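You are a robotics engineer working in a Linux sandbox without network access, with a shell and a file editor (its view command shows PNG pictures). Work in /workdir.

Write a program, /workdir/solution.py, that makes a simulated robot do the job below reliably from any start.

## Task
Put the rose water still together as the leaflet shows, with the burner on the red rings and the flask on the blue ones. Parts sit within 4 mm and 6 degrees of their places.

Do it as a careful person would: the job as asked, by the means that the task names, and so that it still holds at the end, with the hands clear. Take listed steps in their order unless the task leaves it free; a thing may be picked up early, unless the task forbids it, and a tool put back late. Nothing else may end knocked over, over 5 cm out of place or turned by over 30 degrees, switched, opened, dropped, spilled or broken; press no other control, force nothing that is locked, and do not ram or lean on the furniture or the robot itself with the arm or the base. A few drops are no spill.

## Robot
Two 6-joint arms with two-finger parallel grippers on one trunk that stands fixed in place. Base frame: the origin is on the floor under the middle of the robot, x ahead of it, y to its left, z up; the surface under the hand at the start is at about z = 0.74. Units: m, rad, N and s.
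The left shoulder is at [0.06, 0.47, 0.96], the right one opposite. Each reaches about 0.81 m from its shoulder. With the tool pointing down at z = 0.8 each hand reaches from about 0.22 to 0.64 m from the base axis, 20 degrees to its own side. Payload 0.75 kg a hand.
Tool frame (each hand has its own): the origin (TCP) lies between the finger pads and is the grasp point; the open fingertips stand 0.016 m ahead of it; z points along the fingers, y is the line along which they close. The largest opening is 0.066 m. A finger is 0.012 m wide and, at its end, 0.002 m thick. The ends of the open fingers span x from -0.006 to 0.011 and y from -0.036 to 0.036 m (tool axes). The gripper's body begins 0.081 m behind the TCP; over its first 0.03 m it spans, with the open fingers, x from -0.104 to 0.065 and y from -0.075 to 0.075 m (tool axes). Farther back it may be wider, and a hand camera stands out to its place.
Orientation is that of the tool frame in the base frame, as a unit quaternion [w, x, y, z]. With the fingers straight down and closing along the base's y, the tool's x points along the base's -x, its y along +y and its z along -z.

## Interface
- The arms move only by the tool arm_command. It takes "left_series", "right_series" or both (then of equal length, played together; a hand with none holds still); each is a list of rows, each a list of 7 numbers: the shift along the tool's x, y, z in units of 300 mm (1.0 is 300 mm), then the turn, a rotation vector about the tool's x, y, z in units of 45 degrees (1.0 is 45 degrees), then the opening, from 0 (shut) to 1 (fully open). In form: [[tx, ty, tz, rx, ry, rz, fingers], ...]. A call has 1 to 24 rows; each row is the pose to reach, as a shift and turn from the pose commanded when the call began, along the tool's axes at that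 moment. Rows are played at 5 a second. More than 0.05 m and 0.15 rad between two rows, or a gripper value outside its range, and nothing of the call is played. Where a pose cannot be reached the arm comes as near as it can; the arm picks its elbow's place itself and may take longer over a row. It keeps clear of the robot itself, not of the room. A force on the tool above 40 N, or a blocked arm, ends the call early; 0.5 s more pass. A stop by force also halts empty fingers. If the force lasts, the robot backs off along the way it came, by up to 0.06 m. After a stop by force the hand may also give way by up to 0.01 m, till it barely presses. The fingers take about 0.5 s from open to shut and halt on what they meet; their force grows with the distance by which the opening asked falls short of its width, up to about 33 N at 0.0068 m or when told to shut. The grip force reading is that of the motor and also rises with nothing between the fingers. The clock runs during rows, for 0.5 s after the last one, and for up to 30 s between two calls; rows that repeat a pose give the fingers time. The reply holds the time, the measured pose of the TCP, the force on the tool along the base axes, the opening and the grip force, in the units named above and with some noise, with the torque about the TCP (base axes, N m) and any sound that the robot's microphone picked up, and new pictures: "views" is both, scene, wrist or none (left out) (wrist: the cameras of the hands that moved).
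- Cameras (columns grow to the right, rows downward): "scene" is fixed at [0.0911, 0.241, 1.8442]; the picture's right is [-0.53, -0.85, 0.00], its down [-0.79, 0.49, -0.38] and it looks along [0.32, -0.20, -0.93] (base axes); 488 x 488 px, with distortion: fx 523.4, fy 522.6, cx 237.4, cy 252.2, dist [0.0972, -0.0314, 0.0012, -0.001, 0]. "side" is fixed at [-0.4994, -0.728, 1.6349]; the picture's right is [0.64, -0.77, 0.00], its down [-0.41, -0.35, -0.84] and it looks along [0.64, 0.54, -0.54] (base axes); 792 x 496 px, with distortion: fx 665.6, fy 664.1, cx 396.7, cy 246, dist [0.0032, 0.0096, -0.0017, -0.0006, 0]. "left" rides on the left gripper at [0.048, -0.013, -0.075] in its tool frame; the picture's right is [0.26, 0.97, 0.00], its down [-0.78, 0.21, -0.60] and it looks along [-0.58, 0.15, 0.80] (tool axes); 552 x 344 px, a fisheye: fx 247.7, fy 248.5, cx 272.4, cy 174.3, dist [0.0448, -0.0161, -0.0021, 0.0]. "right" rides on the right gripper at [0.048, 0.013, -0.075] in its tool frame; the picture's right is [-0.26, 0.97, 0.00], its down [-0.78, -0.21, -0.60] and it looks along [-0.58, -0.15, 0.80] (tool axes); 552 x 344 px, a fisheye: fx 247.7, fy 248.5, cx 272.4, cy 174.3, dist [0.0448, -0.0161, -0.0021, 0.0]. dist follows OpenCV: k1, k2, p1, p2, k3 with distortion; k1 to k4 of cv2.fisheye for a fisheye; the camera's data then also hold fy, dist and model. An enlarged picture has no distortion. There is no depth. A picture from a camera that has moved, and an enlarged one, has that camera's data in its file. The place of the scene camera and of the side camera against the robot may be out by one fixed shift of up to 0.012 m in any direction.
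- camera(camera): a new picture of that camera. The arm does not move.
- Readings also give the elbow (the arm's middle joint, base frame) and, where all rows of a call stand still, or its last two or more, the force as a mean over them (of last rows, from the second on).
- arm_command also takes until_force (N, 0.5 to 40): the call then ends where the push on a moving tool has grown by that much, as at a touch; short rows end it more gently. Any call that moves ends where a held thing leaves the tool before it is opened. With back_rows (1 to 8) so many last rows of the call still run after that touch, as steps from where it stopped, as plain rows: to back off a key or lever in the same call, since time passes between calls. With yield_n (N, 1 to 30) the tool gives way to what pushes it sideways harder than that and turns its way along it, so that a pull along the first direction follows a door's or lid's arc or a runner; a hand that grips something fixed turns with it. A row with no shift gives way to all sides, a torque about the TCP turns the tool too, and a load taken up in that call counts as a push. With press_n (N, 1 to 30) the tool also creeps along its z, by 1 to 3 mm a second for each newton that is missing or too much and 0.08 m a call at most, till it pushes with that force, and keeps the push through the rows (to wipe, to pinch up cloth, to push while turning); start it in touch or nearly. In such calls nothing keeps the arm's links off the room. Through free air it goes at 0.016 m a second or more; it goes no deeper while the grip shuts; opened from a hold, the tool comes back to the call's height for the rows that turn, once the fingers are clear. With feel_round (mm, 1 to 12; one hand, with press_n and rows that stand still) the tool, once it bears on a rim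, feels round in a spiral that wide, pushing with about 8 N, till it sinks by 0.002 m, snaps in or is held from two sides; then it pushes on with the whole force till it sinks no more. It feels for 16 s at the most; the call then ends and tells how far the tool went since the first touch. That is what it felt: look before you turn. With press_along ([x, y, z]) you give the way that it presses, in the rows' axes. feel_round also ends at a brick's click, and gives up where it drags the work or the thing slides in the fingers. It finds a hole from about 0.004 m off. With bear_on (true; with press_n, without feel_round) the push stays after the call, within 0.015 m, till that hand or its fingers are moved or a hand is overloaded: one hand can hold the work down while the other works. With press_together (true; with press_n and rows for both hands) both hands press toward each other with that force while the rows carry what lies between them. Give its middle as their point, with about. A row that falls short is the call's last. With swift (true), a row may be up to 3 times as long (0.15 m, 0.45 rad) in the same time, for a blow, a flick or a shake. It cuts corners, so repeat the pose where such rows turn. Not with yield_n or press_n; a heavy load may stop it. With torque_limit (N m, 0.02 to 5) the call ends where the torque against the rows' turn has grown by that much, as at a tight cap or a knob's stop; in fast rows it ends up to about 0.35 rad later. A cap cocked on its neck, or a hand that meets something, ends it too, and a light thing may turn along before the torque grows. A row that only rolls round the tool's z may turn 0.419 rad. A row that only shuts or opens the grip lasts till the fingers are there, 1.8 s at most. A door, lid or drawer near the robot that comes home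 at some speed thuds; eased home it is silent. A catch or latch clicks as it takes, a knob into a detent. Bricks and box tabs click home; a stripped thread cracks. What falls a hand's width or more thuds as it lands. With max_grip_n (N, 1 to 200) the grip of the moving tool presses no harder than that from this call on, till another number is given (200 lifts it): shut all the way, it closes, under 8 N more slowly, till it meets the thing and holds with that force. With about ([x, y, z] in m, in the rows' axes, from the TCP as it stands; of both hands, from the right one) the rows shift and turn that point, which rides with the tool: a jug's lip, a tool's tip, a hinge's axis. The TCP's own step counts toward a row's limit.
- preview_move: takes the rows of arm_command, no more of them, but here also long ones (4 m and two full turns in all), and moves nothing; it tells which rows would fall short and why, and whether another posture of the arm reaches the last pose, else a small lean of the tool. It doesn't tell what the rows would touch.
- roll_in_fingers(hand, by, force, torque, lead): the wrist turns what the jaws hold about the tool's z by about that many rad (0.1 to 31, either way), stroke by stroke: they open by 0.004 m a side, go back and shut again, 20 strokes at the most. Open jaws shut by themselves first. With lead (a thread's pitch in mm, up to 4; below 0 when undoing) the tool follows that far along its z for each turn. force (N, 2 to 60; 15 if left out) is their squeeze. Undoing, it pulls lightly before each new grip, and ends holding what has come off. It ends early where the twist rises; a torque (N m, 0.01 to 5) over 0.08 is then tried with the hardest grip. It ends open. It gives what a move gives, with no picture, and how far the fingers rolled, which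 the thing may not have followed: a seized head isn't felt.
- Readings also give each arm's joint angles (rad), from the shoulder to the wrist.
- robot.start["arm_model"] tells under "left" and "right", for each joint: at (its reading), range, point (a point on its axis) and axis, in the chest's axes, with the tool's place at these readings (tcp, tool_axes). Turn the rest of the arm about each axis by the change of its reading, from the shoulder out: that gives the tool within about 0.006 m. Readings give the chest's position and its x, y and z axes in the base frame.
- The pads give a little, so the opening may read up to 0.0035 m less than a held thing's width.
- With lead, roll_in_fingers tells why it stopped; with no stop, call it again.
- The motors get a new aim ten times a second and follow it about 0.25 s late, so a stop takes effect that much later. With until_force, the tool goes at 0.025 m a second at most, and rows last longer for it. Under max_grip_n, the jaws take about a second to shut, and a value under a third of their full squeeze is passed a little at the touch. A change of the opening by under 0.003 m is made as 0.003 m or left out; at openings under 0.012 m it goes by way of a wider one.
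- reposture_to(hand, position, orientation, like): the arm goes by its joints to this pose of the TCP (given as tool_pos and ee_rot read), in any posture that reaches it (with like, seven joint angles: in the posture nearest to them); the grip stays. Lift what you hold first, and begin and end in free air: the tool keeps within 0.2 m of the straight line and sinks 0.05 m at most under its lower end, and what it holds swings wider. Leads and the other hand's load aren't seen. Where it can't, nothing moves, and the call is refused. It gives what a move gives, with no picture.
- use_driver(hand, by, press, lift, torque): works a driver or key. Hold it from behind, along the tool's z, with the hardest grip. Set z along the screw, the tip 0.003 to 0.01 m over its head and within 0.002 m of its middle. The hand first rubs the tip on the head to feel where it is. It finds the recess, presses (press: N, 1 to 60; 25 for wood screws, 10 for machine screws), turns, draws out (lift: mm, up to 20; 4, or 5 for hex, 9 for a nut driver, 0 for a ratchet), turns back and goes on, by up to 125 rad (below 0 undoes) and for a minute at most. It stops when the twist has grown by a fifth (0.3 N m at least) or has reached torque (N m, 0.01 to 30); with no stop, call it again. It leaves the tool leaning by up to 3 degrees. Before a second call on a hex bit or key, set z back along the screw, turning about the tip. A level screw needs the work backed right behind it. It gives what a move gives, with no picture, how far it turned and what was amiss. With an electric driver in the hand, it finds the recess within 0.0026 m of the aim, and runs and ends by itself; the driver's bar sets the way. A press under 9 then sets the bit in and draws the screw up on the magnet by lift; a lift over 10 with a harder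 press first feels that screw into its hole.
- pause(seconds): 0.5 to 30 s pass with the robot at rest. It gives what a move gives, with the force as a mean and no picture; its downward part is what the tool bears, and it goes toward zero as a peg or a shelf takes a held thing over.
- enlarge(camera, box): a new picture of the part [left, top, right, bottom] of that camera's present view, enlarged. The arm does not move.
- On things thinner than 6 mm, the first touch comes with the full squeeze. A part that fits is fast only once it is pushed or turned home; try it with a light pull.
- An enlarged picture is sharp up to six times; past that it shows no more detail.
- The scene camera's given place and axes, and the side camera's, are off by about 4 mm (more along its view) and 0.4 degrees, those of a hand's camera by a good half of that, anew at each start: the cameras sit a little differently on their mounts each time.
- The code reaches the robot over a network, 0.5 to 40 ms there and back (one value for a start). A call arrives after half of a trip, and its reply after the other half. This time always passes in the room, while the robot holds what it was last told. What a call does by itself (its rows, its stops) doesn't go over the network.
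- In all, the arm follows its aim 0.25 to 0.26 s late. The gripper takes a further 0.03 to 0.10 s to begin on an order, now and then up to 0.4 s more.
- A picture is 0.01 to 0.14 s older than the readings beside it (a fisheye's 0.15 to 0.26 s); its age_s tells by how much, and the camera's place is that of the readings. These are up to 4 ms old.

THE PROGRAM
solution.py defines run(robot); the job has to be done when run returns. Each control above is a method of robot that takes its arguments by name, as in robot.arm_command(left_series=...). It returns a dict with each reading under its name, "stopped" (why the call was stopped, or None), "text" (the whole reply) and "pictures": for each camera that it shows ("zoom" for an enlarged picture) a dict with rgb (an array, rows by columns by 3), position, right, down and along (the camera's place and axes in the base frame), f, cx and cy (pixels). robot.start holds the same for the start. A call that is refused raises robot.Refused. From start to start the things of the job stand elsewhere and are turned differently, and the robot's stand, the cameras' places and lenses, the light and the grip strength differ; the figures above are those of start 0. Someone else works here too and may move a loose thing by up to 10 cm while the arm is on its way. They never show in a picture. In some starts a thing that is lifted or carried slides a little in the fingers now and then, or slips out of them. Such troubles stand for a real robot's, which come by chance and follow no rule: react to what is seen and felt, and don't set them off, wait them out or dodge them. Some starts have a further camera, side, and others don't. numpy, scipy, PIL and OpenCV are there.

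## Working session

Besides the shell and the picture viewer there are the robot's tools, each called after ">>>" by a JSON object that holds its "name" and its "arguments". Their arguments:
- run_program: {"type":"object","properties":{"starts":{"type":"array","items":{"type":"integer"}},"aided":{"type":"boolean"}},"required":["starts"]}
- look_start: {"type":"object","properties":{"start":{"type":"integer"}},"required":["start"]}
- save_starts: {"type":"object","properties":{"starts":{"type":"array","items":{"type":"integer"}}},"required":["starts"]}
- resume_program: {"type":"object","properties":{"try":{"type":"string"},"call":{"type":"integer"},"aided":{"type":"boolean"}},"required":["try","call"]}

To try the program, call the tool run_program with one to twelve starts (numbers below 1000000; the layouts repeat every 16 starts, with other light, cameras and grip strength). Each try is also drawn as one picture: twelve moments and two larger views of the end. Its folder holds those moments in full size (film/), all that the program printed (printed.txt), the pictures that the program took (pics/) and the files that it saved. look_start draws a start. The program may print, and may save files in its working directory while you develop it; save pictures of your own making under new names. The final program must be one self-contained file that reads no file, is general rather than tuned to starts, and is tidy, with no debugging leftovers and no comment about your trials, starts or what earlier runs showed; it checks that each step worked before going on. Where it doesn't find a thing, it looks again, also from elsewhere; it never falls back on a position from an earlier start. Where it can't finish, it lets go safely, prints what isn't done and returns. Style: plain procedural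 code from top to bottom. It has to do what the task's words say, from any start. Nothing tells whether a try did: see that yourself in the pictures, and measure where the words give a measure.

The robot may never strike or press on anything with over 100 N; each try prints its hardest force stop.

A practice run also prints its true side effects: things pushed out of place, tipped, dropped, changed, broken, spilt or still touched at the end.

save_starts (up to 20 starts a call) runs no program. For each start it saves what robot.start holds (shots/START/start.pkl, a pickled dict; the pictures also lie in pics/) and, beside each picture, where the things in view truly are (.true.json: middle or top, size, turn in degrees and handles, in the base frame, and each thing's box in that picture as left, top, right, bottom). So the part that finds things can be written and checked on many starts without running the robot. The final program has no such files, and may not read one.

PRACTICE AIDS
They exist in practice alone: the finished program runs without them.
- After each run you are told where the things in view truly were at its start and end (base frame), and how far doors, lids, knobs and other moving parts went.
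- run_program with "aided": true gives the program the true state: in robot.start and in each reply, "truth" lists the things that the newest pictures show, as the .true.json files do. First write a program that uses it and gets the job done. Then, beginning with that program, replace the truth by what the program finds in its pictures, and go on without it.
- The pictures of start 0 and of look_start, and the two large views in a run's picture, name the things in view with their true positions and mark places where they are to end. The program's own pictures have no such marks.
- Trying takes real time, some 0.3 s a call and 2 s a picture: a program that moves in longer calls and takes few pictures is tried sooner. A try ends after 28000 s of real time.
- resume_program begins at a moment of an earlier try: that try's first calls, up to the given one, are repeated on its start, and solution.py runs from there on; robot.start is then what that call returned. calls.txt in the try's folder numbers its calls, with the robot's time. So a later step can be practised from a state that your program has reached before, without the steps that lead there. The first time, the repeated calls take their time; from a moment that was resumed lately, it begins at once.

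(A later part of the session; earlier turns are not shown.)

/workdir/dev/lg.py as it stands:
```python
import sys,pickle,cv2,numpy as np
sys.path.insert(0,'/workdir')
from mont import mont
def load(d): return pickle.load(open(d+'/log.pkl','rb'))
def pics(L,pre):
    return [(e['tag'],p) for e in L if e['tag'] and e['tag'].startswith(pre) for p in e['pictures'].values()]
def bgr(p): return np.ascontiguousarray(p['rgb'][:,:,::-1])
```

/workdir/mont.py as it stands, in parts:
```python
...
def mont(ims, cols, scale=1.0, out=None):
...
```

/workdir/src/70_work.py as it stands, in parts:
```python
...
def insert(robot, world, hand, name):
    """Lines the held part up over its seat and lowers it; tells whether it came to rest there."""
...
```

```bash
cd /workdir && cat src/20_tables.py src/21_shapes.py src/30_vision.py; cat dev/sn.py dev/t23.py dev/ed.py
```

```text
# ---------------------------------------------------------------- shapes (millimetres)

PROFILES = {
    "burner": [(0, 0), (22.1, 0), (23.8, 1.8), (23.8, 20.3), (23, 22), (9.9, 27.2), (9.9, 34.1),
               (7.5, 34.1), (7.2, 33.8), (7.2, 16.4), (0, 16.4)],
    "wick": [(0, 0), (4.2, 0), (6, 1.5), (6, 12.1), (10, 12.1), (10, 14.8), (6.9, 14.8),
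             (6.9, 23.8), (2.9, 23.8), (2.9, 29.3), (2, 31.2), (0, 31.2)],
    "stove": [(39.5, 0), (41.9, 0), (41.9, 65.7), (39.5, 65.7)],
    "boiler": [(0, 0), (33.6, 0), (37.2, 2.4), (37.2, 7.2), (43.7, 7.2), (49.5, 18.9),
               (50.2, 24.3), (46.4, 35.3), (42.1, 39.9), (27.9, 48.1), (27.9, 64.3), (26.6, 64.3),
               (25.7, 61.7), (25.7, 45.7), (44.6, 24.5), (33.7, 3.3), (0, 3.3)],
    "column": [(21.5, 0), (23.7, 0), (23.7, 9), (27.8, 9), (27.8, 52.9), (26.6, 52.9),
               (25.5, 50.4), (25.5, 11.7), (21.5, 11.7)],
    "basket": [(0, 0), (24.2, 0), (24.2, 28.1), (23.4, 28.1), (23.4, 22.2), (2.9, 22.2), (2.9, 43),
               (6.3, 43), (6.3, 52.4), (6, 53.5), (0, 53.5)],
    "dome": [(0, 0), (23.7, 0), (23.7, 8.7), (27.8, 8.7), (29.7, 16.7), (27.8, 25), (26.2, 27.9),
             (8.4, 43.9), (8.4, 57.8), (6.5, 57.8), (4.4, 54.2), (4.4, 42.2), (0, 42.2)],
    "flask": [(0, 0), (17.6, 0), (19.7, 1.3), (19.7, 30.8), (8.8, 39.3), (8.8, 50.2), (7.1, 50.2),
              (6.2, 49.1), (6.2, 35.2), (0, 35.2)],
    "funnel": [(3.3, 0), (4.8, 0), (4.8, 12.2), (9.2, 12.2), (9.2, 14.3), (19, 26), (19, 33.9),
               (17.7, 33.9), (17.7, 26.6), (3.3, 13.1)],
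    "tripod foot": [(37.5, 0), (43, 0), (43, 4.8), (37.5, 4.8)],
    "tripod": [(31, 82.3), (43, 82.3), (43, 89.9), (33, 89.9), (31, 88.1)],
    "bucket": [(4.7, 0), (27.9, 0), (27.9, 6.6), (36.8, 6.6), (36.8, 67), (37.7, 69.8),
               (37.7, 70.1), (35.2, 70.1), (35.2, 7.7), (7.4, 7.7), (4.7, 5.7)],
    "coil foot": [(0, 0), (2.3, 0), (3.7, 1.3), (3.7, 16.3), (12.5, 16.3), (12.5, 20.6),
                  (0, 20.6)],
    "coil": [(0, 79.7), (3.8, 79.7), (8, 83.1), (8, 102.2), (7.5, 102.2), (4.7, 98.9), (4.7, 86.9),
             (0, 86.9)],
    "thermometer": [(0, 0), (1.1, 0), (2.4, 1.7), (2.4, 16.4), (14.7, 16.4), (14.7, 27.9),
                    (0, 27.9)],
    "pipe": [(0, 36.9), (4.4, 36.9), (4.4, 46.2), (7.3, 46.2), (7.3, 49.7), (6.7, 49.7),
             (6.7, 85.9), (4.5, 85.9), (2.9, 82.2), (2.9, 68.7), (0, 68.7)],
    "pipe foot": [(0, 0), (4.2, 0), (4.2, 8.7), (7.3, 8.7), (7.3, 12.3), (0, 12.3)],
    "red inner": [(25.7, 16), (27.7, 16), (27.7, 21), (25.7, 21)],
    "red outer": [(42.9, 16), (46.7, 16), (46.7, 21), (42.9, 21)],
    "blue inner": [(21.8, 16), (23.9, 16), (23.9, 20.6), (21.8, 20.6)],
    "blue outer": [(44.9, 16), (47.3, 16), (47.3, 21.3), (44.9, 21.3)],
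}
# The coil's tube: (radius, angle in degrees, height) of its corners.
WINDING = [(0, 0, 23), (16, -28, 23.8), *np.linspace((27.9, 0, 26.3), (27.9, 1800, 71.2), 101),
           (16, 28, 74.3), (0, 0, 78.8)]
# The pipe's bent tube: (x, z) of its corners.
NECK = [(-67.2, 56.5), (-21.5, 76), (54, 57), (63.7, 48.6), (67.1, 38.6), (67.1, 12)]
# Where the red and the blue rings lie along the base.
RED, BLUE = -67, 67
# The boards' wooden sockets: x, y, bore, radius, height.
SOCKETS = {
    "boiler board": [(15.4, -112.4, 6.4, 10.9, 23.6)],
    "cooler board": [(-26.4, -101.3, 6.7, 10.5, 25), (57, -101.7, 2.9, 8.9, 25.5),
                     (9.7, -6.3, 4.7, 13, 28.7), (-110.6, 111.3, 5.6, 8.8, 63.5),
                     (22.8, 111, 4.9, 8.8, 25.6)],
}
# A finger's blade, as slices (z, least x, most x, inner y, outer y) in the tool's axes.
BLADE = [(16, -1.9, 8.3, 0.1, 0.2), (-30, -17.2, 17.2, 3.8, 21.2)]


def turned(name, x=0):
    return lathe(PROFILES[name], (x, 0, 0))


def rounded(piece):
    """A block that takes up room but has no sharp edges to look for."""
    return {**piece, "creases": [rows * (np.arange(14) != 12) for rows in piece["creases"]]}


def finger(side):
    def part(slices):
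        return block([(x, side * y, z) for z, low, high, *ys in slices
                      for x in (low, high) for y in ys], 2)
    blade = part(BLADE)
    blade["creases"] = [rows[rows[:, 2] > -24 * MM] for rows in blade["creases"]]
    return solid(blade, rounded(part([BLADE[1], (-80, -39, 24, 8, 30)])),
                 rounded(part([(-42, 0, 24, 6, 27), (-50, 0, 28, 7, 28), (-80, 0, 28, 8, 30)])))


def shapes():
    out = {name: solid(turned(name)) for name in (
        "burner", "wick", "stove", "boiler", "column", "basket", "dome", "flask", "funnel",
        "bucket", "thermometer")}
    legs = about(2, np.array([90, 210, 330]) * DEG)[:, :2, 0] * 40.1
    out["tripod"] = solid(turned("tripod"), turned("tripod foot"),
                          *[tube([(x, y, 4), (x, y, 84)], 2.4) for x, y in legs])
    winding = [(r * np.cos(a * DEG), r * np.sin(a * DEG), z) for r, a, z in WINDING]
    out["coil"] = solid(turned("coil"), turned("coil foot"), tube(winding, 3.15))
    out["pipe"] = solid(turned("pipe", RED), turned("pipe foot", BLUE),
                        tube([(x, 0, z) for x, z in NECK], 4.8))
    out["base"] = solid(rounded(box((-131, 126), (-62, 62), (0, 16))),
                        turned("red inner", RED), turned("red outer", RED),
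                        turned("blue inner", BLUE), turned("blue outer", BLUE))
    for name, sockets in SOCKETS.items():
        out[name] = solid(rounded(box((-140, 140), (-150, 150), (0, 9.5))),
                          box((-138, 138), (-148, 148), (8, 10)),
                          *[lathe([(bore, 10), (r, 10), (r, top), (bore, top)], (x, y, 0))
                            for x, y, bore, r, top in sockets])
    sheet = [(x, y + back, z) for x in (-210, 210) for y, z in ((-96, 0), (42, 263)) for back in (0, 2)]
    out["leaflet"] = solid(block(sheet), rounded(block(
        [(x, y, z) for x in (-205, 205) for y, z in ((-90, 0), (96, 0), (44, 250))])))
    for hand in HANDS:
        out[hand] = solid(box((-38, 28), (-75, 75), (-105, -80)), box((-35, 35), (-40, 40), (-235, -105)),
                          box((-117, -38), (-24, 24), (-140, -92)))
        out[f"{hand} link 1"] = solid(box((-30, 85), (-45, 45), (0, 330)))
        out[f"{hand} link 2"] = solid(box((-28, 28), (-42, 42), (0, 320)))
        out.update({f"{hand} finger {side}": finger(side) for side in (-1, 1)})
    return out


SHAPES = shapes()


# ---------------------------------------------------------------- pictures

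def project(lens, points):
    """Pixel coordinates of points given in the camera's frame."""
    xy, depth = points[..., :2], points[..., 2:]
    if lens.get("model") == "fisheye":
        angle = np.arctan2(norm(xy)[..., None], depth)
        xy = unit(xy) * angle * np.polyval([*lens["dist"][::-1], 1], np.minimum(angle, 1.5) ** 2)
    else:
        xy = xy / np.maximum(depth, 1e-3)
        if lens.get("model"):
            k1, k2, p1, p2, k3 = lens["dist"]
            r2 = np.minimum(norm(xy)[..., None] ** 2, 1.0)
            xy = (xy * (np.polyval([k3, k2, k1, 1], r2) + 2 * (xy @ [p2, p1])[..., None])
                  + r2 * [p2, p1])
    return xy * [lens["f"], lens.get("fy", lens["f"])] + [lens["cx"] - 0.5, lens["cy"] - 0.5]


def camera_pose(picture):
    return pose(picture["position"], Rotation.from_matrix(
        np.column_stack([picture[key] for key in ("right", "down", "along")])).as_matrix())


def view_of(picture, camera):
    """A picture made ready for fitting; dark tones are stretched so that their edges count."""
    tone = cv2.GaussianBlur(np.sqrt(np.float32(picture["rgb"]) + 12), (0, 0), 0.7)
    grain = np.median(norm(tone[::4, 2::4] - tone[::4, :-2:4])) / 2
    return {**picture, "eye": camera + " eye", "tone": tone, "faint": max(0.1, 3 * float(grain))}


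def edge_maps(view, level):
    """How clearly an edge runs at each of eight slopes, in a picture halved level times."""
    maps = view.setdefault("maps", [])
    if not maps:
        gx, gy = (cv2.Sobel(view["tone"], -1, dx, 1 - dx, scale=1 / 8) for dx in (1, 0))
        xx, xy, yy = (cv2.GaussianBlur(cv2.transform(m, np.ones((1, 3))), (0, 0), 0.7)
                      for m in (gx * gx, gx * gy, gy * gy))
        size = np.hypot(xx - yy, 2 * xy) + 1e-9
        clear = size / (xx + yy + (2 * view["faint"]) ** 2)
        angles = np.arange(8) * np.pi / 4
        agree = cv2.transform(cv2.merge([(xx - yy) / size, 2 * xy / size]),
                              np.c_[np.cos(angles), np.sin(angles)])
        maps.append(clear[..., None] * (np.square(np.square(np.maximum(agree, 0))) - 3 / 16))
    while len(maps) <= level:
        maps.append(cv2.pyrDown(cv2.dilate(maps[-1], np.ones((3, 3)))))
    return maps[level]


def outline(world, view, name, margin=-3):
    """The edges of a thing in a view: room points, pixels, normals, weights and pixel rates."""
    eye, t = where(world, view["eye"]), where(world, name)
    points, tangents, weights = edges(SHAPES[name], apply(inverse(t), eye[:3, 3]))
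    points, tangents = apply(t, points), tangents @ t[:3, :3].T
    local = apply(inverse(eye), points)
    pixels = project(view, local)
    size = np.array(view["rgb"].shape[1::-1])
    keep = np.all((pixels > -margin) & (pixels < size - 1 + margin), axis=1)
    keep &= (local[:, 2] > 0.5 * norm(local)) & (local[:, 2] > 0.02)
    lifted = points + unit(eye[:3, 3] - points) * 1.5 * MM
    for other in world["pose"]:
        if other in SHAPES and other != name and keep.any():
            back = inverse(where(world, other))
            keep[keep] = ~hides(SHAPES[other], apply(back, lifted[keep]), apply(back, eye[:3, 3]))
    points, tangents, local, pixels = points[keep], tangents[keep], local[keep], pixels[keep]
    rates = np.stack([project(view, local + 1e-6 * row) - pixels for row in eye[:3, :3]], 2) / 1e-6
    along = (rates @ tangents[..., None])[..., 0]
    shown = np.minimum(1, norm(along) * norm(local) / view["f"])
    return {"view": view, "name": name, "points": points, "pixels": pixels, "rates": rates,
            "normals": unit(along)[:, ::-1] * [1, -1], "weights": weights[keep] * shown}


def pixel_rates(world, line):
    """How the pixels of an outline move with each of the filter's numbers."""
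    out = np.zeros((len(line["points"]), 2, len(world["cov"])))
    for sign, start in ((1, line["name"]), (-1, line["view"]["eye"])):
        for name in lineage(world, start):
            axes = where(world, world["parent"][name])[:3, :3]
            lever = line["points"] - where(world, name)[:3, 3]
            both = [line["rates"] @ axes, np.cross(lever[:, None], line["rates"]) @ axes]
            out[:, :, world["slot"][name]] += sign * np.concatenate(both, axis=2)
    return out


def crossings(line, reach):
    """The picture's edges along each normal of an outline: their offsets and strengths."""
    steps = np.arange(-reach - 2, reach + 3)
    normals = line["normals"][:, None]
    colours = 0
    for aside in (-2, -1, 0, 1, 2):
        at = line["pixels"][:, None] + steps[:, None] * normals + aside * normals[..., ::-1] * [1, -1]
        colours += cv2.remap(line["view"]["tone"], np.float32(at), None, cv2.INTER_LINEAR,
                             borderMode=cv2.BORDER_REPLICATE) / 5
    slope = norm(colours[:, 2:] - colours[:, :-2]) / 2 + 1e-6
    before, here, after = slope[:, :-2], slope[:, 1:-1], slope[:, 2:]
    peak = (here > before) & (here >= after)
    offsets = steps[2:-2] + peak * (after - before) / np.maximum(4 * here - 2 * (before + after), 1e-6)
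    strength = here ** 2 / (here ** 2 + line["view"]["faint"] ** 2)
    return offsets, peak * strength * np.sqrt(here / cv2.dilate(here, np.ones((1, 7))))


def agreement(line):
    """For each point of an outline, how well an edge of the picture lies on it (0 to 1)."""
    if not len(line["points"]):
        return np.zeros(0)
    offsets, strength = crossings(line, 3)
    slack = np.hypot(0.95, 0.17 * MM * norm(line["rates"][:, :1]))
    return np.max(strength * np.exp(-0.5 * (offsets / slack) ** 2), axis=1)


def covariance_root(world):
    free = np.diag(world["cov"]) > 0
    values, vectors = np.linalg.eigh(world["cov"][free][:, free])
    keep = values > 1e-13
    return np.eye(len(free))[:, free] @ (vectors[:, keep] * np.sqrt(values[keep]))


def correct(world, before, step):
    for name, t in before.items():
        world["pose"][name] = nudged(t, step[world["slot"][name]])


def outlines(world, views, names, margin=-3):
    lines = [outline(world, view, name, margin) for view in views for name in names]
    return [line for line in lines if line["weights"].sum() > 3]


def evenly(weights, count):
    """The indices of so many points, spread by their weights."""
    return np.searchsorted(np.cumsum(weights), (np.arange(count) + 0.5) / count * weights.sum())


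def search(world, views, names, root):
    """Tries many corrections that the covariance allows, coarse to fine; gives the best."""
    lines = outlines(world, views, names)
    if not lines:
        return np.zeros(root.shape[1])
    chance = np.random.default_rng(0)
    shares = np.array([np.sqrt(line["weights"].sum()) for line in lines])
    probes = []
    for line, share in zip(lines, shares / shares.sum()):
        i = evenly(line["weights"], int(300 * share) + 1)
        slopes = np.round(heading(line["normals"][i]) * 8 / np.pi).astype(int) % 8
        probes.append((line["view"], line["pixels"][i], slopes, pixel_rates(world, line)[i] @ root))
    rates = np.concatenate([probe[3] for probe in probes])
    gains, ways = np.linalg.eigh(np.tensordot(rates, rates, ((0, 1), (0, 1))) / len(rates))
    ways, gains = ways[:, gains > 0.1], np.sqrt(gains[gains > 0.1])
    best = np.zeros((1, len(gains)))
    if not len(gains) or gains.max() < 1.2:
        return ways @ best[0]
    top = int(np.clip(np.log2(gains.max() / 3), 0, 4))
    for stage, level in enumerate([top, top] + list(np.repeat(np.arange(top, -1, -1), 2))):
        spread = 1 / np.hypot(1.5, gains / (0.8 * 2 ** level)) if stage else 1.2
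        tries = np.repeat(best, (1200 if stage else 5000) // len(best), axis=0)
        tries = np.vstack([best, tries + spread * chance.standard_normal(tries.shape)])
        score = -0.003 * np.sum(tries ** 2, axis=1)
        for view, pixels, slopes, rate in probes:
            maps = edge_maps(view, level)
            at = (np.float32(rate @ ways) @ np.float32(tries.T) + np.float32(pixels[..., None]))
            at = (at / 2 ** int(level) + 0.5).astype(np.int32)
            rows, columns = at[:, 1].clip(0, maps.shape[0] - 1), at[:, 0].clip(0, maps.shape[1] - 1)
            score += maps[rows, columns, slopes[:, None]].sum(axis=0) / len(rates)
        order = np.argsort(-score)[:300]
        spots = tries[order] * gains / 2 ** level
        crowded = np.tril(norm(spots[:, None] - spots) < 1.5, -1).any(axis=1)
        best = tries[order[~crowded][:16]]
    return ways @ best[0]


def flaws(line):
    """The ways in which a whole outline may be off, as no shape or lens is exact: shift and size."""
    spokes = line["pixels"] - line["pixels"].mean(axis=0)
    growth = np.sum(spokes * line["normals"], axis=1) / norm(spokes).mean()
    error = (1.2 if line["name"] in SOCKETS else 0.2) * MM * norm(line["rates"][:, 0]).mean()
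    return np.c_[line["normals"], growth] * np.hypot(0.35, error)


def fit(world, views, names):
    """Moves the filter's frames until the named things lie on their edges in the views."""
    before, root = dict(world["pose"]), covariance_root(world)
    state = search(world, views, names, root)
    count, doubt = len(state), np.eye(len(state))
    for widths in ((2.5, 2.5, 2, 1.5), (1.5, 1.2, 1, 1), (0.8, 0.8, 0.8)):
        correct(world, before, root @ state[:count])
        lines = outlines(world, views, names)
        if not lines:
            break
        rates = np.vstack([np.sum(pixel_rates(world, line) * line["normals"][..., None], axis=1)
                           for line in lines])
        rates = np.hstack([rates @ root, block_diag(*map(flaws, lines))])
        state = np.r_[state[:count], np.zeros(3 * len(lines))]
        offsets, strength = (np.vstack(m) for m in zip(*[crossings(line, 6) for line in lines]))
        offsets = offsets + (rates @ state)[:, None]
        trust = np.concatenate([line["weights"] * min(0.5, 40 / line["weights"].sum())
                                / (0.4 ** 2 + (0.12 * MM * norm(line["rates"][:, 0])) ** 2)
                                for line in lines])
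        for width in widths:
            match = strength * np.exp(-0.5 * ((offsets - (rates @ state)[:, None]) / width) ** 2)
            total = match.sum(axis=1) + 1e-12
            weighted = rates.T * (trust * total / (total + 0.15))
            doubt = np.linalg.inv(np.eye(len(state)) + weighted @ rates)
            state = doubt @ (weighted @ (np.sum(match * offsets, axis=1) / total))
    correct(world, before, root @ state[:count])
    world["cov"] = root @ doubt[:count, :count] @ root.T


def match_of(world, views, names):
    """The share of the things' edges that the views confirm, and how much edge is in sight."""
    lines = outlines(world, views, names)
    amount = sum(line["weights"].sum() for line in lines)
    return sum(agreement(line) @ line["weights"] for line in lines) / max(amount, 1), amount


from vz import *
import json
def snaps(d):
    out=[]
    with open(d+'/snap.pkl','rb') as f:
        while True:
            try: out.append(pickle.load(f)); out[-1]['dir']=d
            except EOFError: return out
@functools.cache
def picfiles(d): return sorted([f for f in glob.glob(d+'/pics/*.png') if not os.path.basename(f).startswith('000_')],key=lambda f:int(os.path.basename(f).split('_')[0]))
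def views_of(s):
    return [view_of({**v,'rgb':cv2.imread(picfiles(s['dir'])[v['pic']-1])[:,:,::-1]},v['eye'].split()[0]) for v in s['views']]
def wcopy(s): return {**s['world'],**snapshot(s['world'])}
def show(s,size=400,force=True):
    w=wcopy(s); V=views_of(s)
    if not confirm(w,V,s['name'],s['spreads'],s['beside'],s['pivot'],s.get('guesses',())) and force:
        loosen(w,s['name'],s['spreads'][0],s['pivot']); fit(w,V,[s['name'],*s['beside']])
    ims=[]
    for v in V:
        im=draw(w,v,[s['name'],*s['beside']],crop=False,size=size); cv2.putText(im,'%s %d %s %.2f'%(s['dir'][5:],s['n'],s['name'],match_of(w,[v],[s['name']])[0]),(3,14),0,.45,(0,255,255)); ims.append(im)
    return ims
if __name__=='__main__':
    ims=[]
    for a in sys.argv[3:]:
        r,st,ns=a.split(':'); S=snaps('runs/%03d_start%s'%(int(r),st))
        for n in ns.split(','): ims+=show([s for s in S if s['kind']=='confirm' and s['n']<=int(n)][-1],int(sys.argv[2]))
    mont(ims,int(sys.argv[1]),out='v/a.png')
from vz import *
def world_of(f):
    V,W,T=pickle.load(open(f,'rb')); w,C,m=pickle.load(open(f[:-7]+'world.pkl','rb')); w['tried']=collections.defaultdict(list)
    for h in HANDS: w[h]=dict(q=joints_for(h,where(w,h)),opening=WIDEST,width=WIDEST)
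    return w
def reaches(w): return '(%.2f %.2f %.2f)'%tuple(norm((apply(where(w,'base'),np.array([x*MM,0,0]))-SHOULDER[h])[:2]) for h,x,_ in EASY_REACH)
def one(f):
    w=world_of(f); o='L%d'%(int(f.split('start')[1].split('/')[0])%16)+reaches(w); t0=time.time()
    for _ in range(3):
        d=plan_drag(w)
        if not d: break
        h,g,s=d; b=where(w,'base'); ax=GRIP_AXES['base'][int(g['width']<.05)]; ring=(b@ax)[:3,3]+s
        w['pose']['base']=pose(ring,about(2,heading((ring-apply(b,-1.4*ax[:3,3]))*ax[0,3])))@inverse(ax)
        o+=' drag %s %s lean %.0f %s%s'%(h[0],'RB'[int(g['width']<.05)],angle_between(-g['tool'][:3,2],UP)/DEG,(s[:2]*1e3).round(),reaches(w))
    for name in STEPS:
        try:
            for _ in range(4):
                kind,h,g,goal=plan_move(w,name,False); goal=None if kind=='seat' else goal; t=where(w,name)@g['tool']; lean=angle_between(-t[:3,2],UP)/DEG; th=angle_between(-g['tool'][:3,2],UP)/DEG
                if goal is not None or _ or max(lean,th)>46: o+=' %s:%s w%.0f lean%.0f th%.0f'%(name[:4],h[0],g['width']*1e3,lean,th)
                if goal is None: break
                o+='>%s t%.0f'%(goal[:2,3],angle_between(goal[:3,2],UP)/DEG); set_frame(w,name,goal); o+=kind
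                if kind=='offer': turn_arm(w,h,reach(w,h,goal@g['tool'])); attach(w,name,h,(0,0)); [set_frame(w,f'{h} finger {s}',pose((0,s*g['width']/2,0)),parent=h) for s in (-1,1)]; o+='%.2f yaw %.0f'%(goal[2,3],heading(goal[:3,0])/DEG)
        except Trouble as e: o+=' !!'+str(e)
        set_frame(w,name,seat_of(w,name)); note_seat(w,name)
    return o+' t%.0f'%(time.time()-t0)
if __name__=='__main__':
    import multiprocessing as mp
    print({k:((resting_tilts(k,STEADY)/DEG).round().tolist(),(lying_tilts(k)/DEG).round().tolist()) for k in STEPS})
    for o in mp.Pool(2).map(one,[f for f in sorted(glob.glob("runs/02[01]*/top.pkl")) if len(sys.argv)<2 or str(int(f.split("start")[1].split("/")[0])%16) in sys.argv[1:]],1): print(o)
def sub(f,a,b):
    s=open(f).read(); assert a in s,(f,a); open(f,'w').write(s.replace(a,b))
def cut(f,a,b,new):
    s=open(f).read(); i=s.index(a); j=s.index(b,i+1) if b else len(s); open(f,'w').write(s[:i]+new+s[j:])
```

```bash
cd /workdir && cat dev/vz.py | head -40; ls shots | tr '\n' ' '; ls runs | tr '\n' ' '; cat dev/ev.sh dev/lo.sh; cd dev && python - <<'E'
import os; os.chdir('/workdir')
import sys; sys.path.insert(0,'dev')
from vz import *
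import json
for s in range(16):
    T=json.load(open(glob.glob(f'shots/{s}/**/*scene*.true.json',recursive=True)[0]))
    T=T if isinstance(T,list) else T.get('things',T)
    b=[t for t in T if t['name']=='still base'][0]
    print(s,{k:v for k,v in b.items() if k not in('name','box')})
E
```

```text
import sys,glob,pickle,time,os
os.environ.setdefault('OPENBLAS_NUM_THREADS','1')
sys.path.insert(0,'/workdir'); sys.path.insert(0,'/workdir/dev')
from lg import *
for f in sorted(glob.glob('/workdir/src/*.py')): exec(compile(open(f).read(),f,'exec'))
np.set_printoptions(precision=2,suppress=True,linewidth=200)
NM={'still base':'base','spirit burner':'burner','wick holder':'wick','stove ring':'stove','copper boiler':'boiler','brass column':'column','petal basket':'basket','onion dome':'dome','blue flask':'flask','small funnel':'funnel','tripod':'tripod','cooling bucket':'bucket','cooling coil':'coil','swan neck pipe':'pipe','thermometer':'thermometer','cooler board':'cooler board','boiler board':'boiler board'}
def W0(): return {'pose':{},'parent':{},'slot':{},'cov':np.zeros((0,0))}
def draw(world,view,names,scale=2,crop=True,pad=15,size=None,gamma=.75):
    im=(255*(bgr(view)/255.)**gamma).astype(np.uint8)
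    lines=outlines(world,[view],names)
    x0=y0=0
    if crop and lines:
        px=np.vstack([l['pixels'] for l in lines]); x0,y0=np.maximum(px.min(0)-pad,0).astype(int); x1,y1=(px.max(0)+pad).astype(int)
        im=im[y0:y1,x0:x1]
    if size: scale=size/max(im.shape[:2])
    im=cv2.resize(im,None,fx=scale,fy=scale,interpolation=cv2.INTER_CUBIC)
    for l in lines:
        for p,a in zip(l['pixels'],agreement(l)):
            q=((p-[x0,y0]+.5)*scale-.5)
            cv2.circle(im,tuple((q*16).round().astype(int)),14,(0,255,0) if a>.4 else (255,0,255),-1,cv2.LINE_AA,4)
    return im
def truth_of(L):
    T={}
    for e in L[::-1]:
        for t in e.get('truth') or []: T[NM.get(t['name'],t['name'])]=t
    return T
def put_truth(w,T,names=None):
    for k,t in T.items():
        if k in SHAPES and (names is None or k in names):
            R=about(2,t['yaw']*DEG); set_frame(w,k,pose(t['centre']-R@SHAPES[k]['middle'],R),(.0004,.0004,.0004,.003+t['tilt']*DEG,.003+t['tilt']*DEG,.006))
def rectify(view,eye,O,U,V,ur,vr,s,grid=5,gamma=.75):
    us=ur[0]+(np.arange(int((ur[1]-ur[0])*s))+.0)/s; vs=vr[1]-(np.arange(int((vr[1]-vr[0])*s))+.0)/s
    uu,vv=np.meshgrid(us,vs)
    m=np.float32(project(view,apply(inverse(eye),O+uu.reshape(-1,1)*MM*U+vv.reshape(-1,1)*MM*V))).reshape(*uu.shape,2)
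    im=cv2.remap(bgr(view),m,None,cv2.INTER_CUBIC); im=(255*(im/255.)**gamma).astype(np.uint8); ov=im.copy()
    for u in range(-300,300,grid):
        x=int(round((u-ur[0])*s)); y=int(round((vr[1]-u)*s)); c=(255,255,0) if u%(2*grid) else (0,255,0)
        cv2.line(ov,(x,0),(x,9999),c,1); cv2.line(ov,(0,y),(9999,y),c,1)
    im=cv2.addWeighted(im,.7,ov,.3,0)
0 1 10 1003 11 12 13 14 15 16 17 18 19 2 2005 3 30007 35 4 400009 5 500010 51 6 7 8 9 999999 002_start0 003_start1 005_start11 006_start11 006_start3 007_start15 008_start15 009_start13 010_start13 011_start11 011_start3 011_start8 012_start11 012_start7 012_start8 013_start11 013_start8 014_start11 015_start11 016_start11 016_start8 017_start11 018_start0 018_start12 018_start14 018_start6 018_start7 018_start8 019_start1 019_start14 019_start7 019_start8 020_start99 021_start100 021_start101 021_start103 021_start105 021_start106 021_start108 021_start109 021_start14 021_start96 021_start97 021_start98 022_start11 022_start15 022_start6 022_start8 023_start1 023_start10 023_start13 023_start2 023_start3 023_start4 023_start5 #!/bin/sh
# usage: ev.sh RUN  -> events of all starts
for d in runs/$1_start*; do echo "== $d"; grep "TROUBLE\|DRAG\|NOTSEEN\|TEXT\| rest \| offer \|aside\|Traceback" $d/log.txt | sed 's/ d \[.*//; s/; the commanded pose.*one//; s/ p[0-9]* / /' | cut -c1-130 | uniq -f1 | head -${2:-25}; done
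#!/bin/sh
# usage: lo.sh RUN START FROM TO [regex to leave out]
awk -v a=$3 -v b=$4 '$1>=a && $1<=b' runs/$1_start$2/log.txt | grep -v "settle\|${5:-zzzz}" | sed 's/ p[0-9]* / /; s/  */ /g; s/\[ /[/g; s/ \]/]/g; s/; the commanded pose.*one//' | cut -c1-170
0 {'centre': [0.508, 0.036, 0.751], 'size': [0.256, 0.124, 0.022], 'yaw': -95.0, 'tilt': 0, 'foot_top_z': [0.74, 0.762]}
1 {'centre': [0.437, 0.058, 0.751], 'size': [0.256, 0.124, 0.022], 'yaw': -90.0, 'tilt': 0, 'foot_top_z': [0.74, 0.762]}
2 {'centre': [0.451, -0.023, 0.751], 'size': [0.256, 0.124, 0.022], 'yaw': -173.0, 'tilt': 0, 'foot_top_z': [0.74, 0.762]}
3 {'centre': [0.539, 0.042, 0.751], 'size': [0.256, 0.124, 0.022], 'yaw': -91.0, 'tilt': 0, 'foot_top_z': [0.74, 0.762]}
4 {'centre': [0.426, 0.039, 0.751], 'size': [0.256, 0.124, 0.022], 'yaw': 13.0, 'tilt': 0, 'foot_top_z': [0.74, 0.762]}
5 {'centre': [0.467, 0.031, 0.751], 'size': [0.256, 0.124, 0.022], 'yaw': -95.0, 'tilt': 0, 'foot_top_z': [0.74, 0.762]}
6 {'centre': [0.398, 0.043, 0.751], 'size': [0.256, 0.124, 0.022], 'yaw': 173.0, 'tilt': 0, 'foot_top_z': [0.74, 0.762]}
7 {'centre': [0.487, 0.091, 0.751], 'size': [0.256, 0.124, 0.022], 'yaw': -69.0, 'tilt': 0, 'foot_top_z': [0.74, 0.762]}
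8 {'centre': [0.478, 0.051, 0.751], 'size': [0.256, 0.124, 0.022], 'yaw': -90.0, 'tilt': 0, 'foot_top_z': [0.74, 0.762]}
9 {'centre': [0.39, 0.077, 0.751], 'size': [0.256, 0.124, 0.022], 'yaw': -162.0, 'tilt': 0, 'foot_top_z': [0.74, 0.762]}
10 {'centre': [0.536, 0.052, 0.751], 'size': [0.256, 0.124, 0.022], 'yaw': 28.0, 'tilt': 0, 'foot_top_z': [0.74, 0.762]}
11 {'centre': [0.454, 0.044, 0.751], 'size': [0.256, 0.124, 0.022], 'yaw': -93.0, 'tilt': 0, 'foot_top_z': [0.74, 0.762]}
12 {'centre': [0.513, 0.042, 0.751], 'size': [0.256, 0.124, 0.022], 'yaw': -98.0, 'tilt': 0, 'foot_top_z': [0.74, 0.762]}
13 {'centre': [0.522, 0.039, 0.751], 'size': [0.256, 0.124, 0.022], 'yaw': 74.0, 'tilt': 0, 'foot_top_z': [0.74, 0.762]}
14 {'centre': [0.455, 0.098, 0.751], 'size': [0.256, 0.124, 0.022], 'yaw': 176.0, 'tilt': 0, 'foot_top_z': [0.74, 0.762]}
15 {'centre': [0.535, 0.032, 0.751], 'size': [0.256, 0.124, 0.022], 'yaw': -88.0, 'tilt': 0, 'foot_top_z': [0.74, 0.762]}
```

```bash
cd /workdir && time python dev/t23.py; grep -h -A0 "DRAG\|dragged" runs/02[23]_*/log.txt | head -30
```

```text
{'burner': ([0.0, 90.0, 137.0, 180.0], [0.0, 90.0, 137.0, 180.0]), 'wick': ([0.0, 70.0, 109.0, 180.0], [0.0, 70.0, 90.0, 109.0, 180.0]), 'stove': ([0.0, 90.0, 180.0], [0.0, 90.0, 180.0]), 'boiler': ([0.0, 123.0, 180.0], [0.0, 123.0, 180.0]), 'column': ([0.0, 90.0, 180.0], [0.0, 90.0, 180.0]), 'basket': ([0.0, 90.0, 125.0, 180.0], [0.0, 90.0, 125.0, 180.0]), 'dome': ([0.0, 77.0, 121.0, 180.0], [0.0, 65.0, 77.0, 121.0, 180.0]), 'flask': ([0.0, 90.0, 180.0], [0.0, 90.0, 119.0, 180.0]), 'funnel': ([0.0, 61.0, 180.0], [0.0, 61.0, 180.0]), 'tripod': ([0.0, 90.0, 180.0], [0.0, 90.0, 180.0]), 'bucket': ([0.0, 89.0, 180.0], [0.0, 89.0, 180.0]), 'coil': ([49.0, 90.0, 180.0], [0.0, 49.0, 90.0, 180.0]), 'pipe':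 ([-91.0, 91.0], [0.0, -91.0, 91.0]), 'thermometer': ([51.0, 90.0, 180.0], [0.0, 51.0, 90.0, 180.0])}
L3(0.59 0.66 0.76) drag l R lean 23 [-34.  -9.](0.57 0.65 0.73) coil:r w16 lean39 th52 ther:r w30 lean23 th98 t14
L4(0.53 0.69 0.59) drag l B lean 23 [-25. -25.](0.52 0.66 0.57) flas:l w40 lean20 th98>[0.44 0.32] t90rest flas:l w18 lean38 th52 t15
L5(0.56 0.60 0.71) wick:l w14 lean10 th75>[0.54 0.27] t70rest wick:l w14 lean32 th38 coil:r w16 lean38 th52 ther:r w30 lean47 th52 t8
L7(0.51 0.65 0.72) drag l R lean 8 [-34.  -9.](0.50 0.65 0.70) ther:r w30 lean46 th52 t4
L9(0.53 0.60 0.70) flas:r w40 lean23 th68 coil:r w16 lean41 th52 ther:r w30 lean51 th52 t4
L10(0.61 0.77 0.64) drag l B lean 30 [-39. -39.](0.60 0.71 0.59) flas:l w18 lean54 th52 funn:r w38 lean46 th52 trip:r w12 lean52 th52 coil:r w16 lean52 th52 t9
L12(0.60 0.63 0.74) drag l R lean 23 [-24.  -6.](0.59 0.62 0.72) ther:r w30 lean14 th7>[ 0.38 -0.  ] t51rest ther:l w30 lean13 th38 t9
L13(0.66 0.75 0.63) drag l B lean 23 [-75.   0.](0.65 0.70 0.62) drag l B lean 15 [-34.  -9.](0.65 0.68 0.61) pipe:r w10 lean31 th32>[ 0.46 -0.14] t0offer0.86 yaw 90 pipe:l w10 lean47 th47 t19
L14(0.61 0.66 0.73) drag l R lean 23 [-25. -25.](0.60 0.65 0.69) pipe:r w10 lean23 th21>[ 0.37 -0.14] t0offer0.86 yaw 120 pipe:l w10 lean44 th44 t37
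L0(0.58 0.63 0.73) drag l R lean 15 [-45.   0.](0.54 0.62 0.71) ther:r w30 lean4 th15>[ 0.43 -0.18] t51rest ther:r w30 lean2 th52 t9
L1(0.51 0.59 0.70) flas:r w40 lean13 th98>[0.29 0.01] t90rest flas:r w40 lean30 th60 ther:r w30 lean42 th52 t8
L2(0.68 0.55 0.65) drag r R lean 30 [-15.  26.](0.65 0.54 0.66) coil:r w8 lean6 th90>[ 0.4  -0.14] t90rest coil:r w16 lean30 th60 t10
33 p25 DRAG left 0.055 [array([-53., -14.,   0.])]
--
55 p28  dragged [462.2  84.1 812.7]
--
20 p14 DRAG left 0.048 [array([-35., -35.,   0.])]
--
23 p17 DRAG left 0.048 [array([-68., -18.,   0.])]
--
63 p37 DRAG left 0.048 [array([-77., -21.,   0.])]
--
103 p57 DRAG left 0.048 [array([-65.,   0.,   0.])]
--
120 p60  dragged [445.1 109.5 811.9]
--
23 p17 DRAG left 0.055 [array([-43., -12.,   0.])]
--
43 p20  dragged [486.5  96.7 813.5]
--
23 p17 DRAG left 0.048 [array([-26., -15.,   0.])]
real	1m17.933s
user	2m17.860s
sys	0m4.117s
```

```bash
cd /workdir && for s in 10 13 3 4; do echo == $s; awk '/DRAG/{f=1;c=0} f&&c++<16' runs/023_start$s/log.txt | grep -v "detect\|around\|park" | sed 's/ p[0-9]* / /; s/  */ /g; s/\[ /[/g' | cut -c1-150; grep "detect.* base" runs/023_start$s/log.txt; done 2>&1 | head -110
```

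```text
== 10
20 DRAG left 0.048 [array([-35., -35., 0.])]
20 approach left base
24 see base l0.60/372 d [1.7 -2. 0. ] [0. 0. 0.4] hands 0.9 0.2 err [8.4 3.9 -0.3] tilt 0/0
24 GRASP base left tilt 30 w 0.048 q [-0.6 1. 1. 0. 0.6 -0.1]
25 glide [0.1 0.2 0.6] F [-13.7, 10.1, 3.2]
25 settle 1 [-21.5 -4.4 19.2] -> [-0. 0.2 0.6]
26 see base l0.60/281 d [1.2 2. 0. ] [0. 0. -2.2] hands 0.8 0.1 err [9.6 5.9 -0.3] tilt 0/0
27 glide [2.3 -1.6 6.2] F [-16.1, 11.5, 7.4]
28 glide [3. -1.8 6.2] F [15.4, -10.2, 2.0]
29 glide [3. -1.8 6.1] F [0.6, 0.4, 7.5]
30 glide [3. -1.8 6. ] F [11.3, -7.2, 8.9]
31 glide [2.7 -1.4 5.9] F [0.7, -1.7, 10.1]
31 settle 5 [-10.7 4.8 21.2] -> [2.9 -1.5 6. ]
33 width 47.2 of 48 33.3
40 TEXT ['stopped in row 5 (left hand): the arm was blocked; the commanded pose is now the measured one']
16 p12   detect scene top eye base 0.60 [538.6  62.8 750.7] tilt 0
63 p29   detect scene top eye base 0.61 [508.5  31.1 750.7] tilt 0
== 13
23 DRAG left 0.048 [array([-68., -18., 0.])]
23 approach left base
27 see base l0.57/391 d [-0.1 0. 0. ] [0. 0. -0.2] hands 0.2 0.2 err [-12.1 -6.5 -0.3] tilt 0/0
27 GRASP base left tilt 23 w 0.048 q [-0.6 0.8 1.3 -0.1 0.6 0.2]
28 glide [1.5 -1.1 1. ] F [-1.1, 0.8, 4.4]
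28 settle 1 [-3.2 -5.3 17. ] -> [1.6 -1.1 1. ]
29 see base l0.58/326 d [0.3 0.3 0. ] [0. 0. 0.3] hands 1.6 0.1 err [-11.8 -6.2 -0.3] tilt 0/0
30 glide [1.9 -0.5 2.8] F [-2.3, 2.7, 4.3]
30 settle 1 [-3.5 3.9 21.3] -> [2. -0.6 2.8]
32 width 47.7 of 48 22.1
34 TEXT ['stopped in row 5 (left hand): the held thing left the tool; the commanded pose is now the measured one']
34 TROUBLE in play stopped in row 5 (left hand): the held thing left the tool; the commanded pose is now the measured one
34 free_hand left
35 open_hand left
38 glide [2.7 -3.3 13.1] F [11.8, -9.9, -6.6]
63 DRAG left 0.048 [array([-77., -21., 0.])]
63 approach left base
67 see base l0.60/399 d [-0.3 0.3 0. ] [0. 0. -0.7] hands 0.2 0.1 err [-11.5 -5.4 -0.3] tilt 0/0
67 GRASP base left tilt 23 w 0.048 q [-0.7 0.9 1.2 0.3 0.8 -0.9]
68 glide [-0.1 -0.4 0. ] F [-11.0, 9.3, 3.1]
68 settle 1 [-7.5 0.5 18.2] -> [-0. -0.4 0. ]
69 see base l0.59/358 d [-0.4 -0.2 0. ] [0. 0. -0.2] hands 0.5 0.0 err [-12. -5.7 -0.3] tilt 0/0
70 glide [-0.1 -0.8 2.1] F [-11.8, 10.7, 6.3]
70 settle 1 [-7.6 -0.1 22.1] -> [-0.1 -0.9 2.1]
72 width 47.8 of 48 22.2
74 TEXT ['stopped in row 5 (left hand): the held thing left the tool; the commanded pose is now the measured one']
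74 TROUBLE in play stopped in row 5 (left hand): the held thing left the tool; the commanded pose is now the measured one
74 free_hand left
75 open_hand left
78 glide [2.7 -2.8 12.4] F [11.0, -11.8, -5.7]
103 DRAG left 0.048 [array([-65., 0., 0.])]
103 approach left base
107 see base l0.59/482 d [0.6 -0.8 0. ] [0. 0. 0.2] hands 0.2 0.1 err [-10.1 -6.8 -0.3] tilt 0/0
107 GRASP base left tilt 15 w 0.048 q [-0.6 1. 1. -0.3 1. 1. ]
108 glide [1. -0.4 0.7] F [-10.3, 7.0, 3.8]
108 settle 1 [0.5 6. 20.4] -> [1. -0.4 0.7]
109 see base l0.60/463 d [-0. 0.2 0. ] [0. 0. -0.] hands 0.6 0.0 err [-10.1 -6.6 -0.3] tilt 0/0
110 glide [2.5 0.4 2.2] F [-4.2, 4.8, 6.0]
110 settle 1 [0.5 4.3 22.5] -> [2.5 0.4 2.2]
112 width 47.7 of 48 22.2
117 open_hand left
120 glide [-0.2 0.7 -2.6] F [11.2, -9.6, -5.9]
120 dragged [445.1 109.5 811.9]
120 MOVED burner err [-7.9 -6.8 -2.9] tilt 27/27 lost {'base'} real 340 cpu 57
120 free_hand left
19 p15   detect scene top eye base 0.68 [512.   35.  750.7] tilt 0
59 p35   detect scene top eye base 0.67 [508.3  35.2 750.7] tilt 0
99 p55   detect scene top eye base 0.67 [498.2  33.  750.7] tilt 0
142 p75   detect scene top eye base 0.64 [445.7  29.3 750.7] tilt 0
== 3
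23 DRAG left 0.055 [array([-43., -12., 0.])]
23 approach left base
26 see base l0.60/310 d [2.8 -3.1 0. ] [0. 0. 0.5] hands 0.2 0.0 err [9.4 -5.6 -0.3] tilt 0/0
26 GRASP base left tilt 23 w 0.055 q [-0.7 0.9 1.2 0.1 0.7 -0.2]
27 glide [-0.2 -0.3 -0.1] F [-10.5, 9.0, 3.5]
27 settle 1 [-7.5 12. 11.8] -> [-0.3 -0.3 -0.1]
28 see base l0.58/308 d [-0.2 0.2 0. ] [0. 0. 0.1] hands 0.5 0.0 err [9.1 -5.4 -0.3] tilt 0/0
29 glide [0.2 -2. 3.9] F [-12.4, 9.5, 7.6]
30 glide [0.4 -1.7 4. ] F [-5.2, 3.3, 6.2]
31 glide [0.4 -1.6 3.9] F [-3.9, 2.5, 5.9]
32 glide [0.5 -1.7 3.9] F [-9.1, 5.6, 5.9]
33 glide [0.7 -1.6 3.7] F [-6.9, 3.8, 10.8]
33 settle 5 [-6.4 3.6 20.9] -> [0.8 -1.8 3.7]
35 width 55.7 of 55 33.6
40 open_hand left
19 p15   detect scene top eye base 0.65 [548.7  39.1 750.7] tilt 0
64 p35   detect scene top eye base 0.67 [507.7  25.8 750.7] tilt 0
== 4
23 DRAG left 0.048 [array([-26., -15., 0.])]
23 approach left base
27 NOTSEEN base l0.11/360 d [0. 0. 0.] [0. 0. 0.] hands 0.0 0.0 err [63.2 -43. -0.3] tilt 0/0
27 TROUBLE in lose the base is not seen where it should be
27 free_hand left
28 free_hand right
29 SURVEY lost {'base'}
49 see stove s0.76/222 d [-0.2 0.3 -0.6] [0. 0.2 -0. ] hands 0.0 0.1 err [1.4 -1.2 -1.7] tilt 1/0
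49 see tripod s0.80/470 d [0.1 -0.1 0.1] [-0.1 -0.1 -0. ] hands 0.0 0.0 err [3. -1.7 1.3] tilt 1/0
49 see boiler s0.69/317 d [-0.2 -0.1 -0.2] [0.1 -0.5 -0. ] hands 0.1 0.1 err [1.2 -3. 1.8] tilt 0/0
49 see bucket s0.78/267 d [-0. 0. 0.] [0.2 0. -0. ] hands 0.0 0.0 err [2.8 -0.9 -0.1] tilt 0/0
49 see dome s0.80/116 d [0.1 0.1 -0. ] [0.3 0.2 0. ] hands 0.0 0.0 err [1.8 -1.6 1. ] tilt 0/0
49 see pipe s0.76/154 d [-0.2 -0.4 0.1] [-1. 0.5 -0. ] hands 0.0 0.2 err [2.3 -0.7 1.5] tilt 2/0
19 p15   detect scene top eye base 0.62 [428.6  38.5 750.7] tilt 0
49 p34   detect scene top eye base 0.61 [366.9  79.7 750.7] tilt 0
```

```bash
cd /workdir && python - <<'E'
import sys; sys.path.insert(0,'dev')
from vz import *
ims=[]
for f in sorted(glob.glob("runs/02[01]*/top.pkl")):
    L=int(f.split('start')[1].split('/')[0])%16
    if L not in (10,13,3,12): continue
    V,W,T=pickle.load(open(f,'rb'))
    v=V if isinstance(V,dict) and 'rgb' in V else (V['scene'] if isinstance(V,dict) else V[0])
    im=np.ascontiguousarray(v['rgb'][:,:,::-1]); im=im[60:1450,100:850]; im=cv2.resize(np.rot90(im),None,fx=.55,fy=.55,interpolation=cv2.INTER_AREA); cv2.putText(im,'L%d'%L,(5,20),0,.7,(0,255,255),2); ims.append(im)
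mont(ims,2,out='v/a.png')
E
```

```text
(no output)
```

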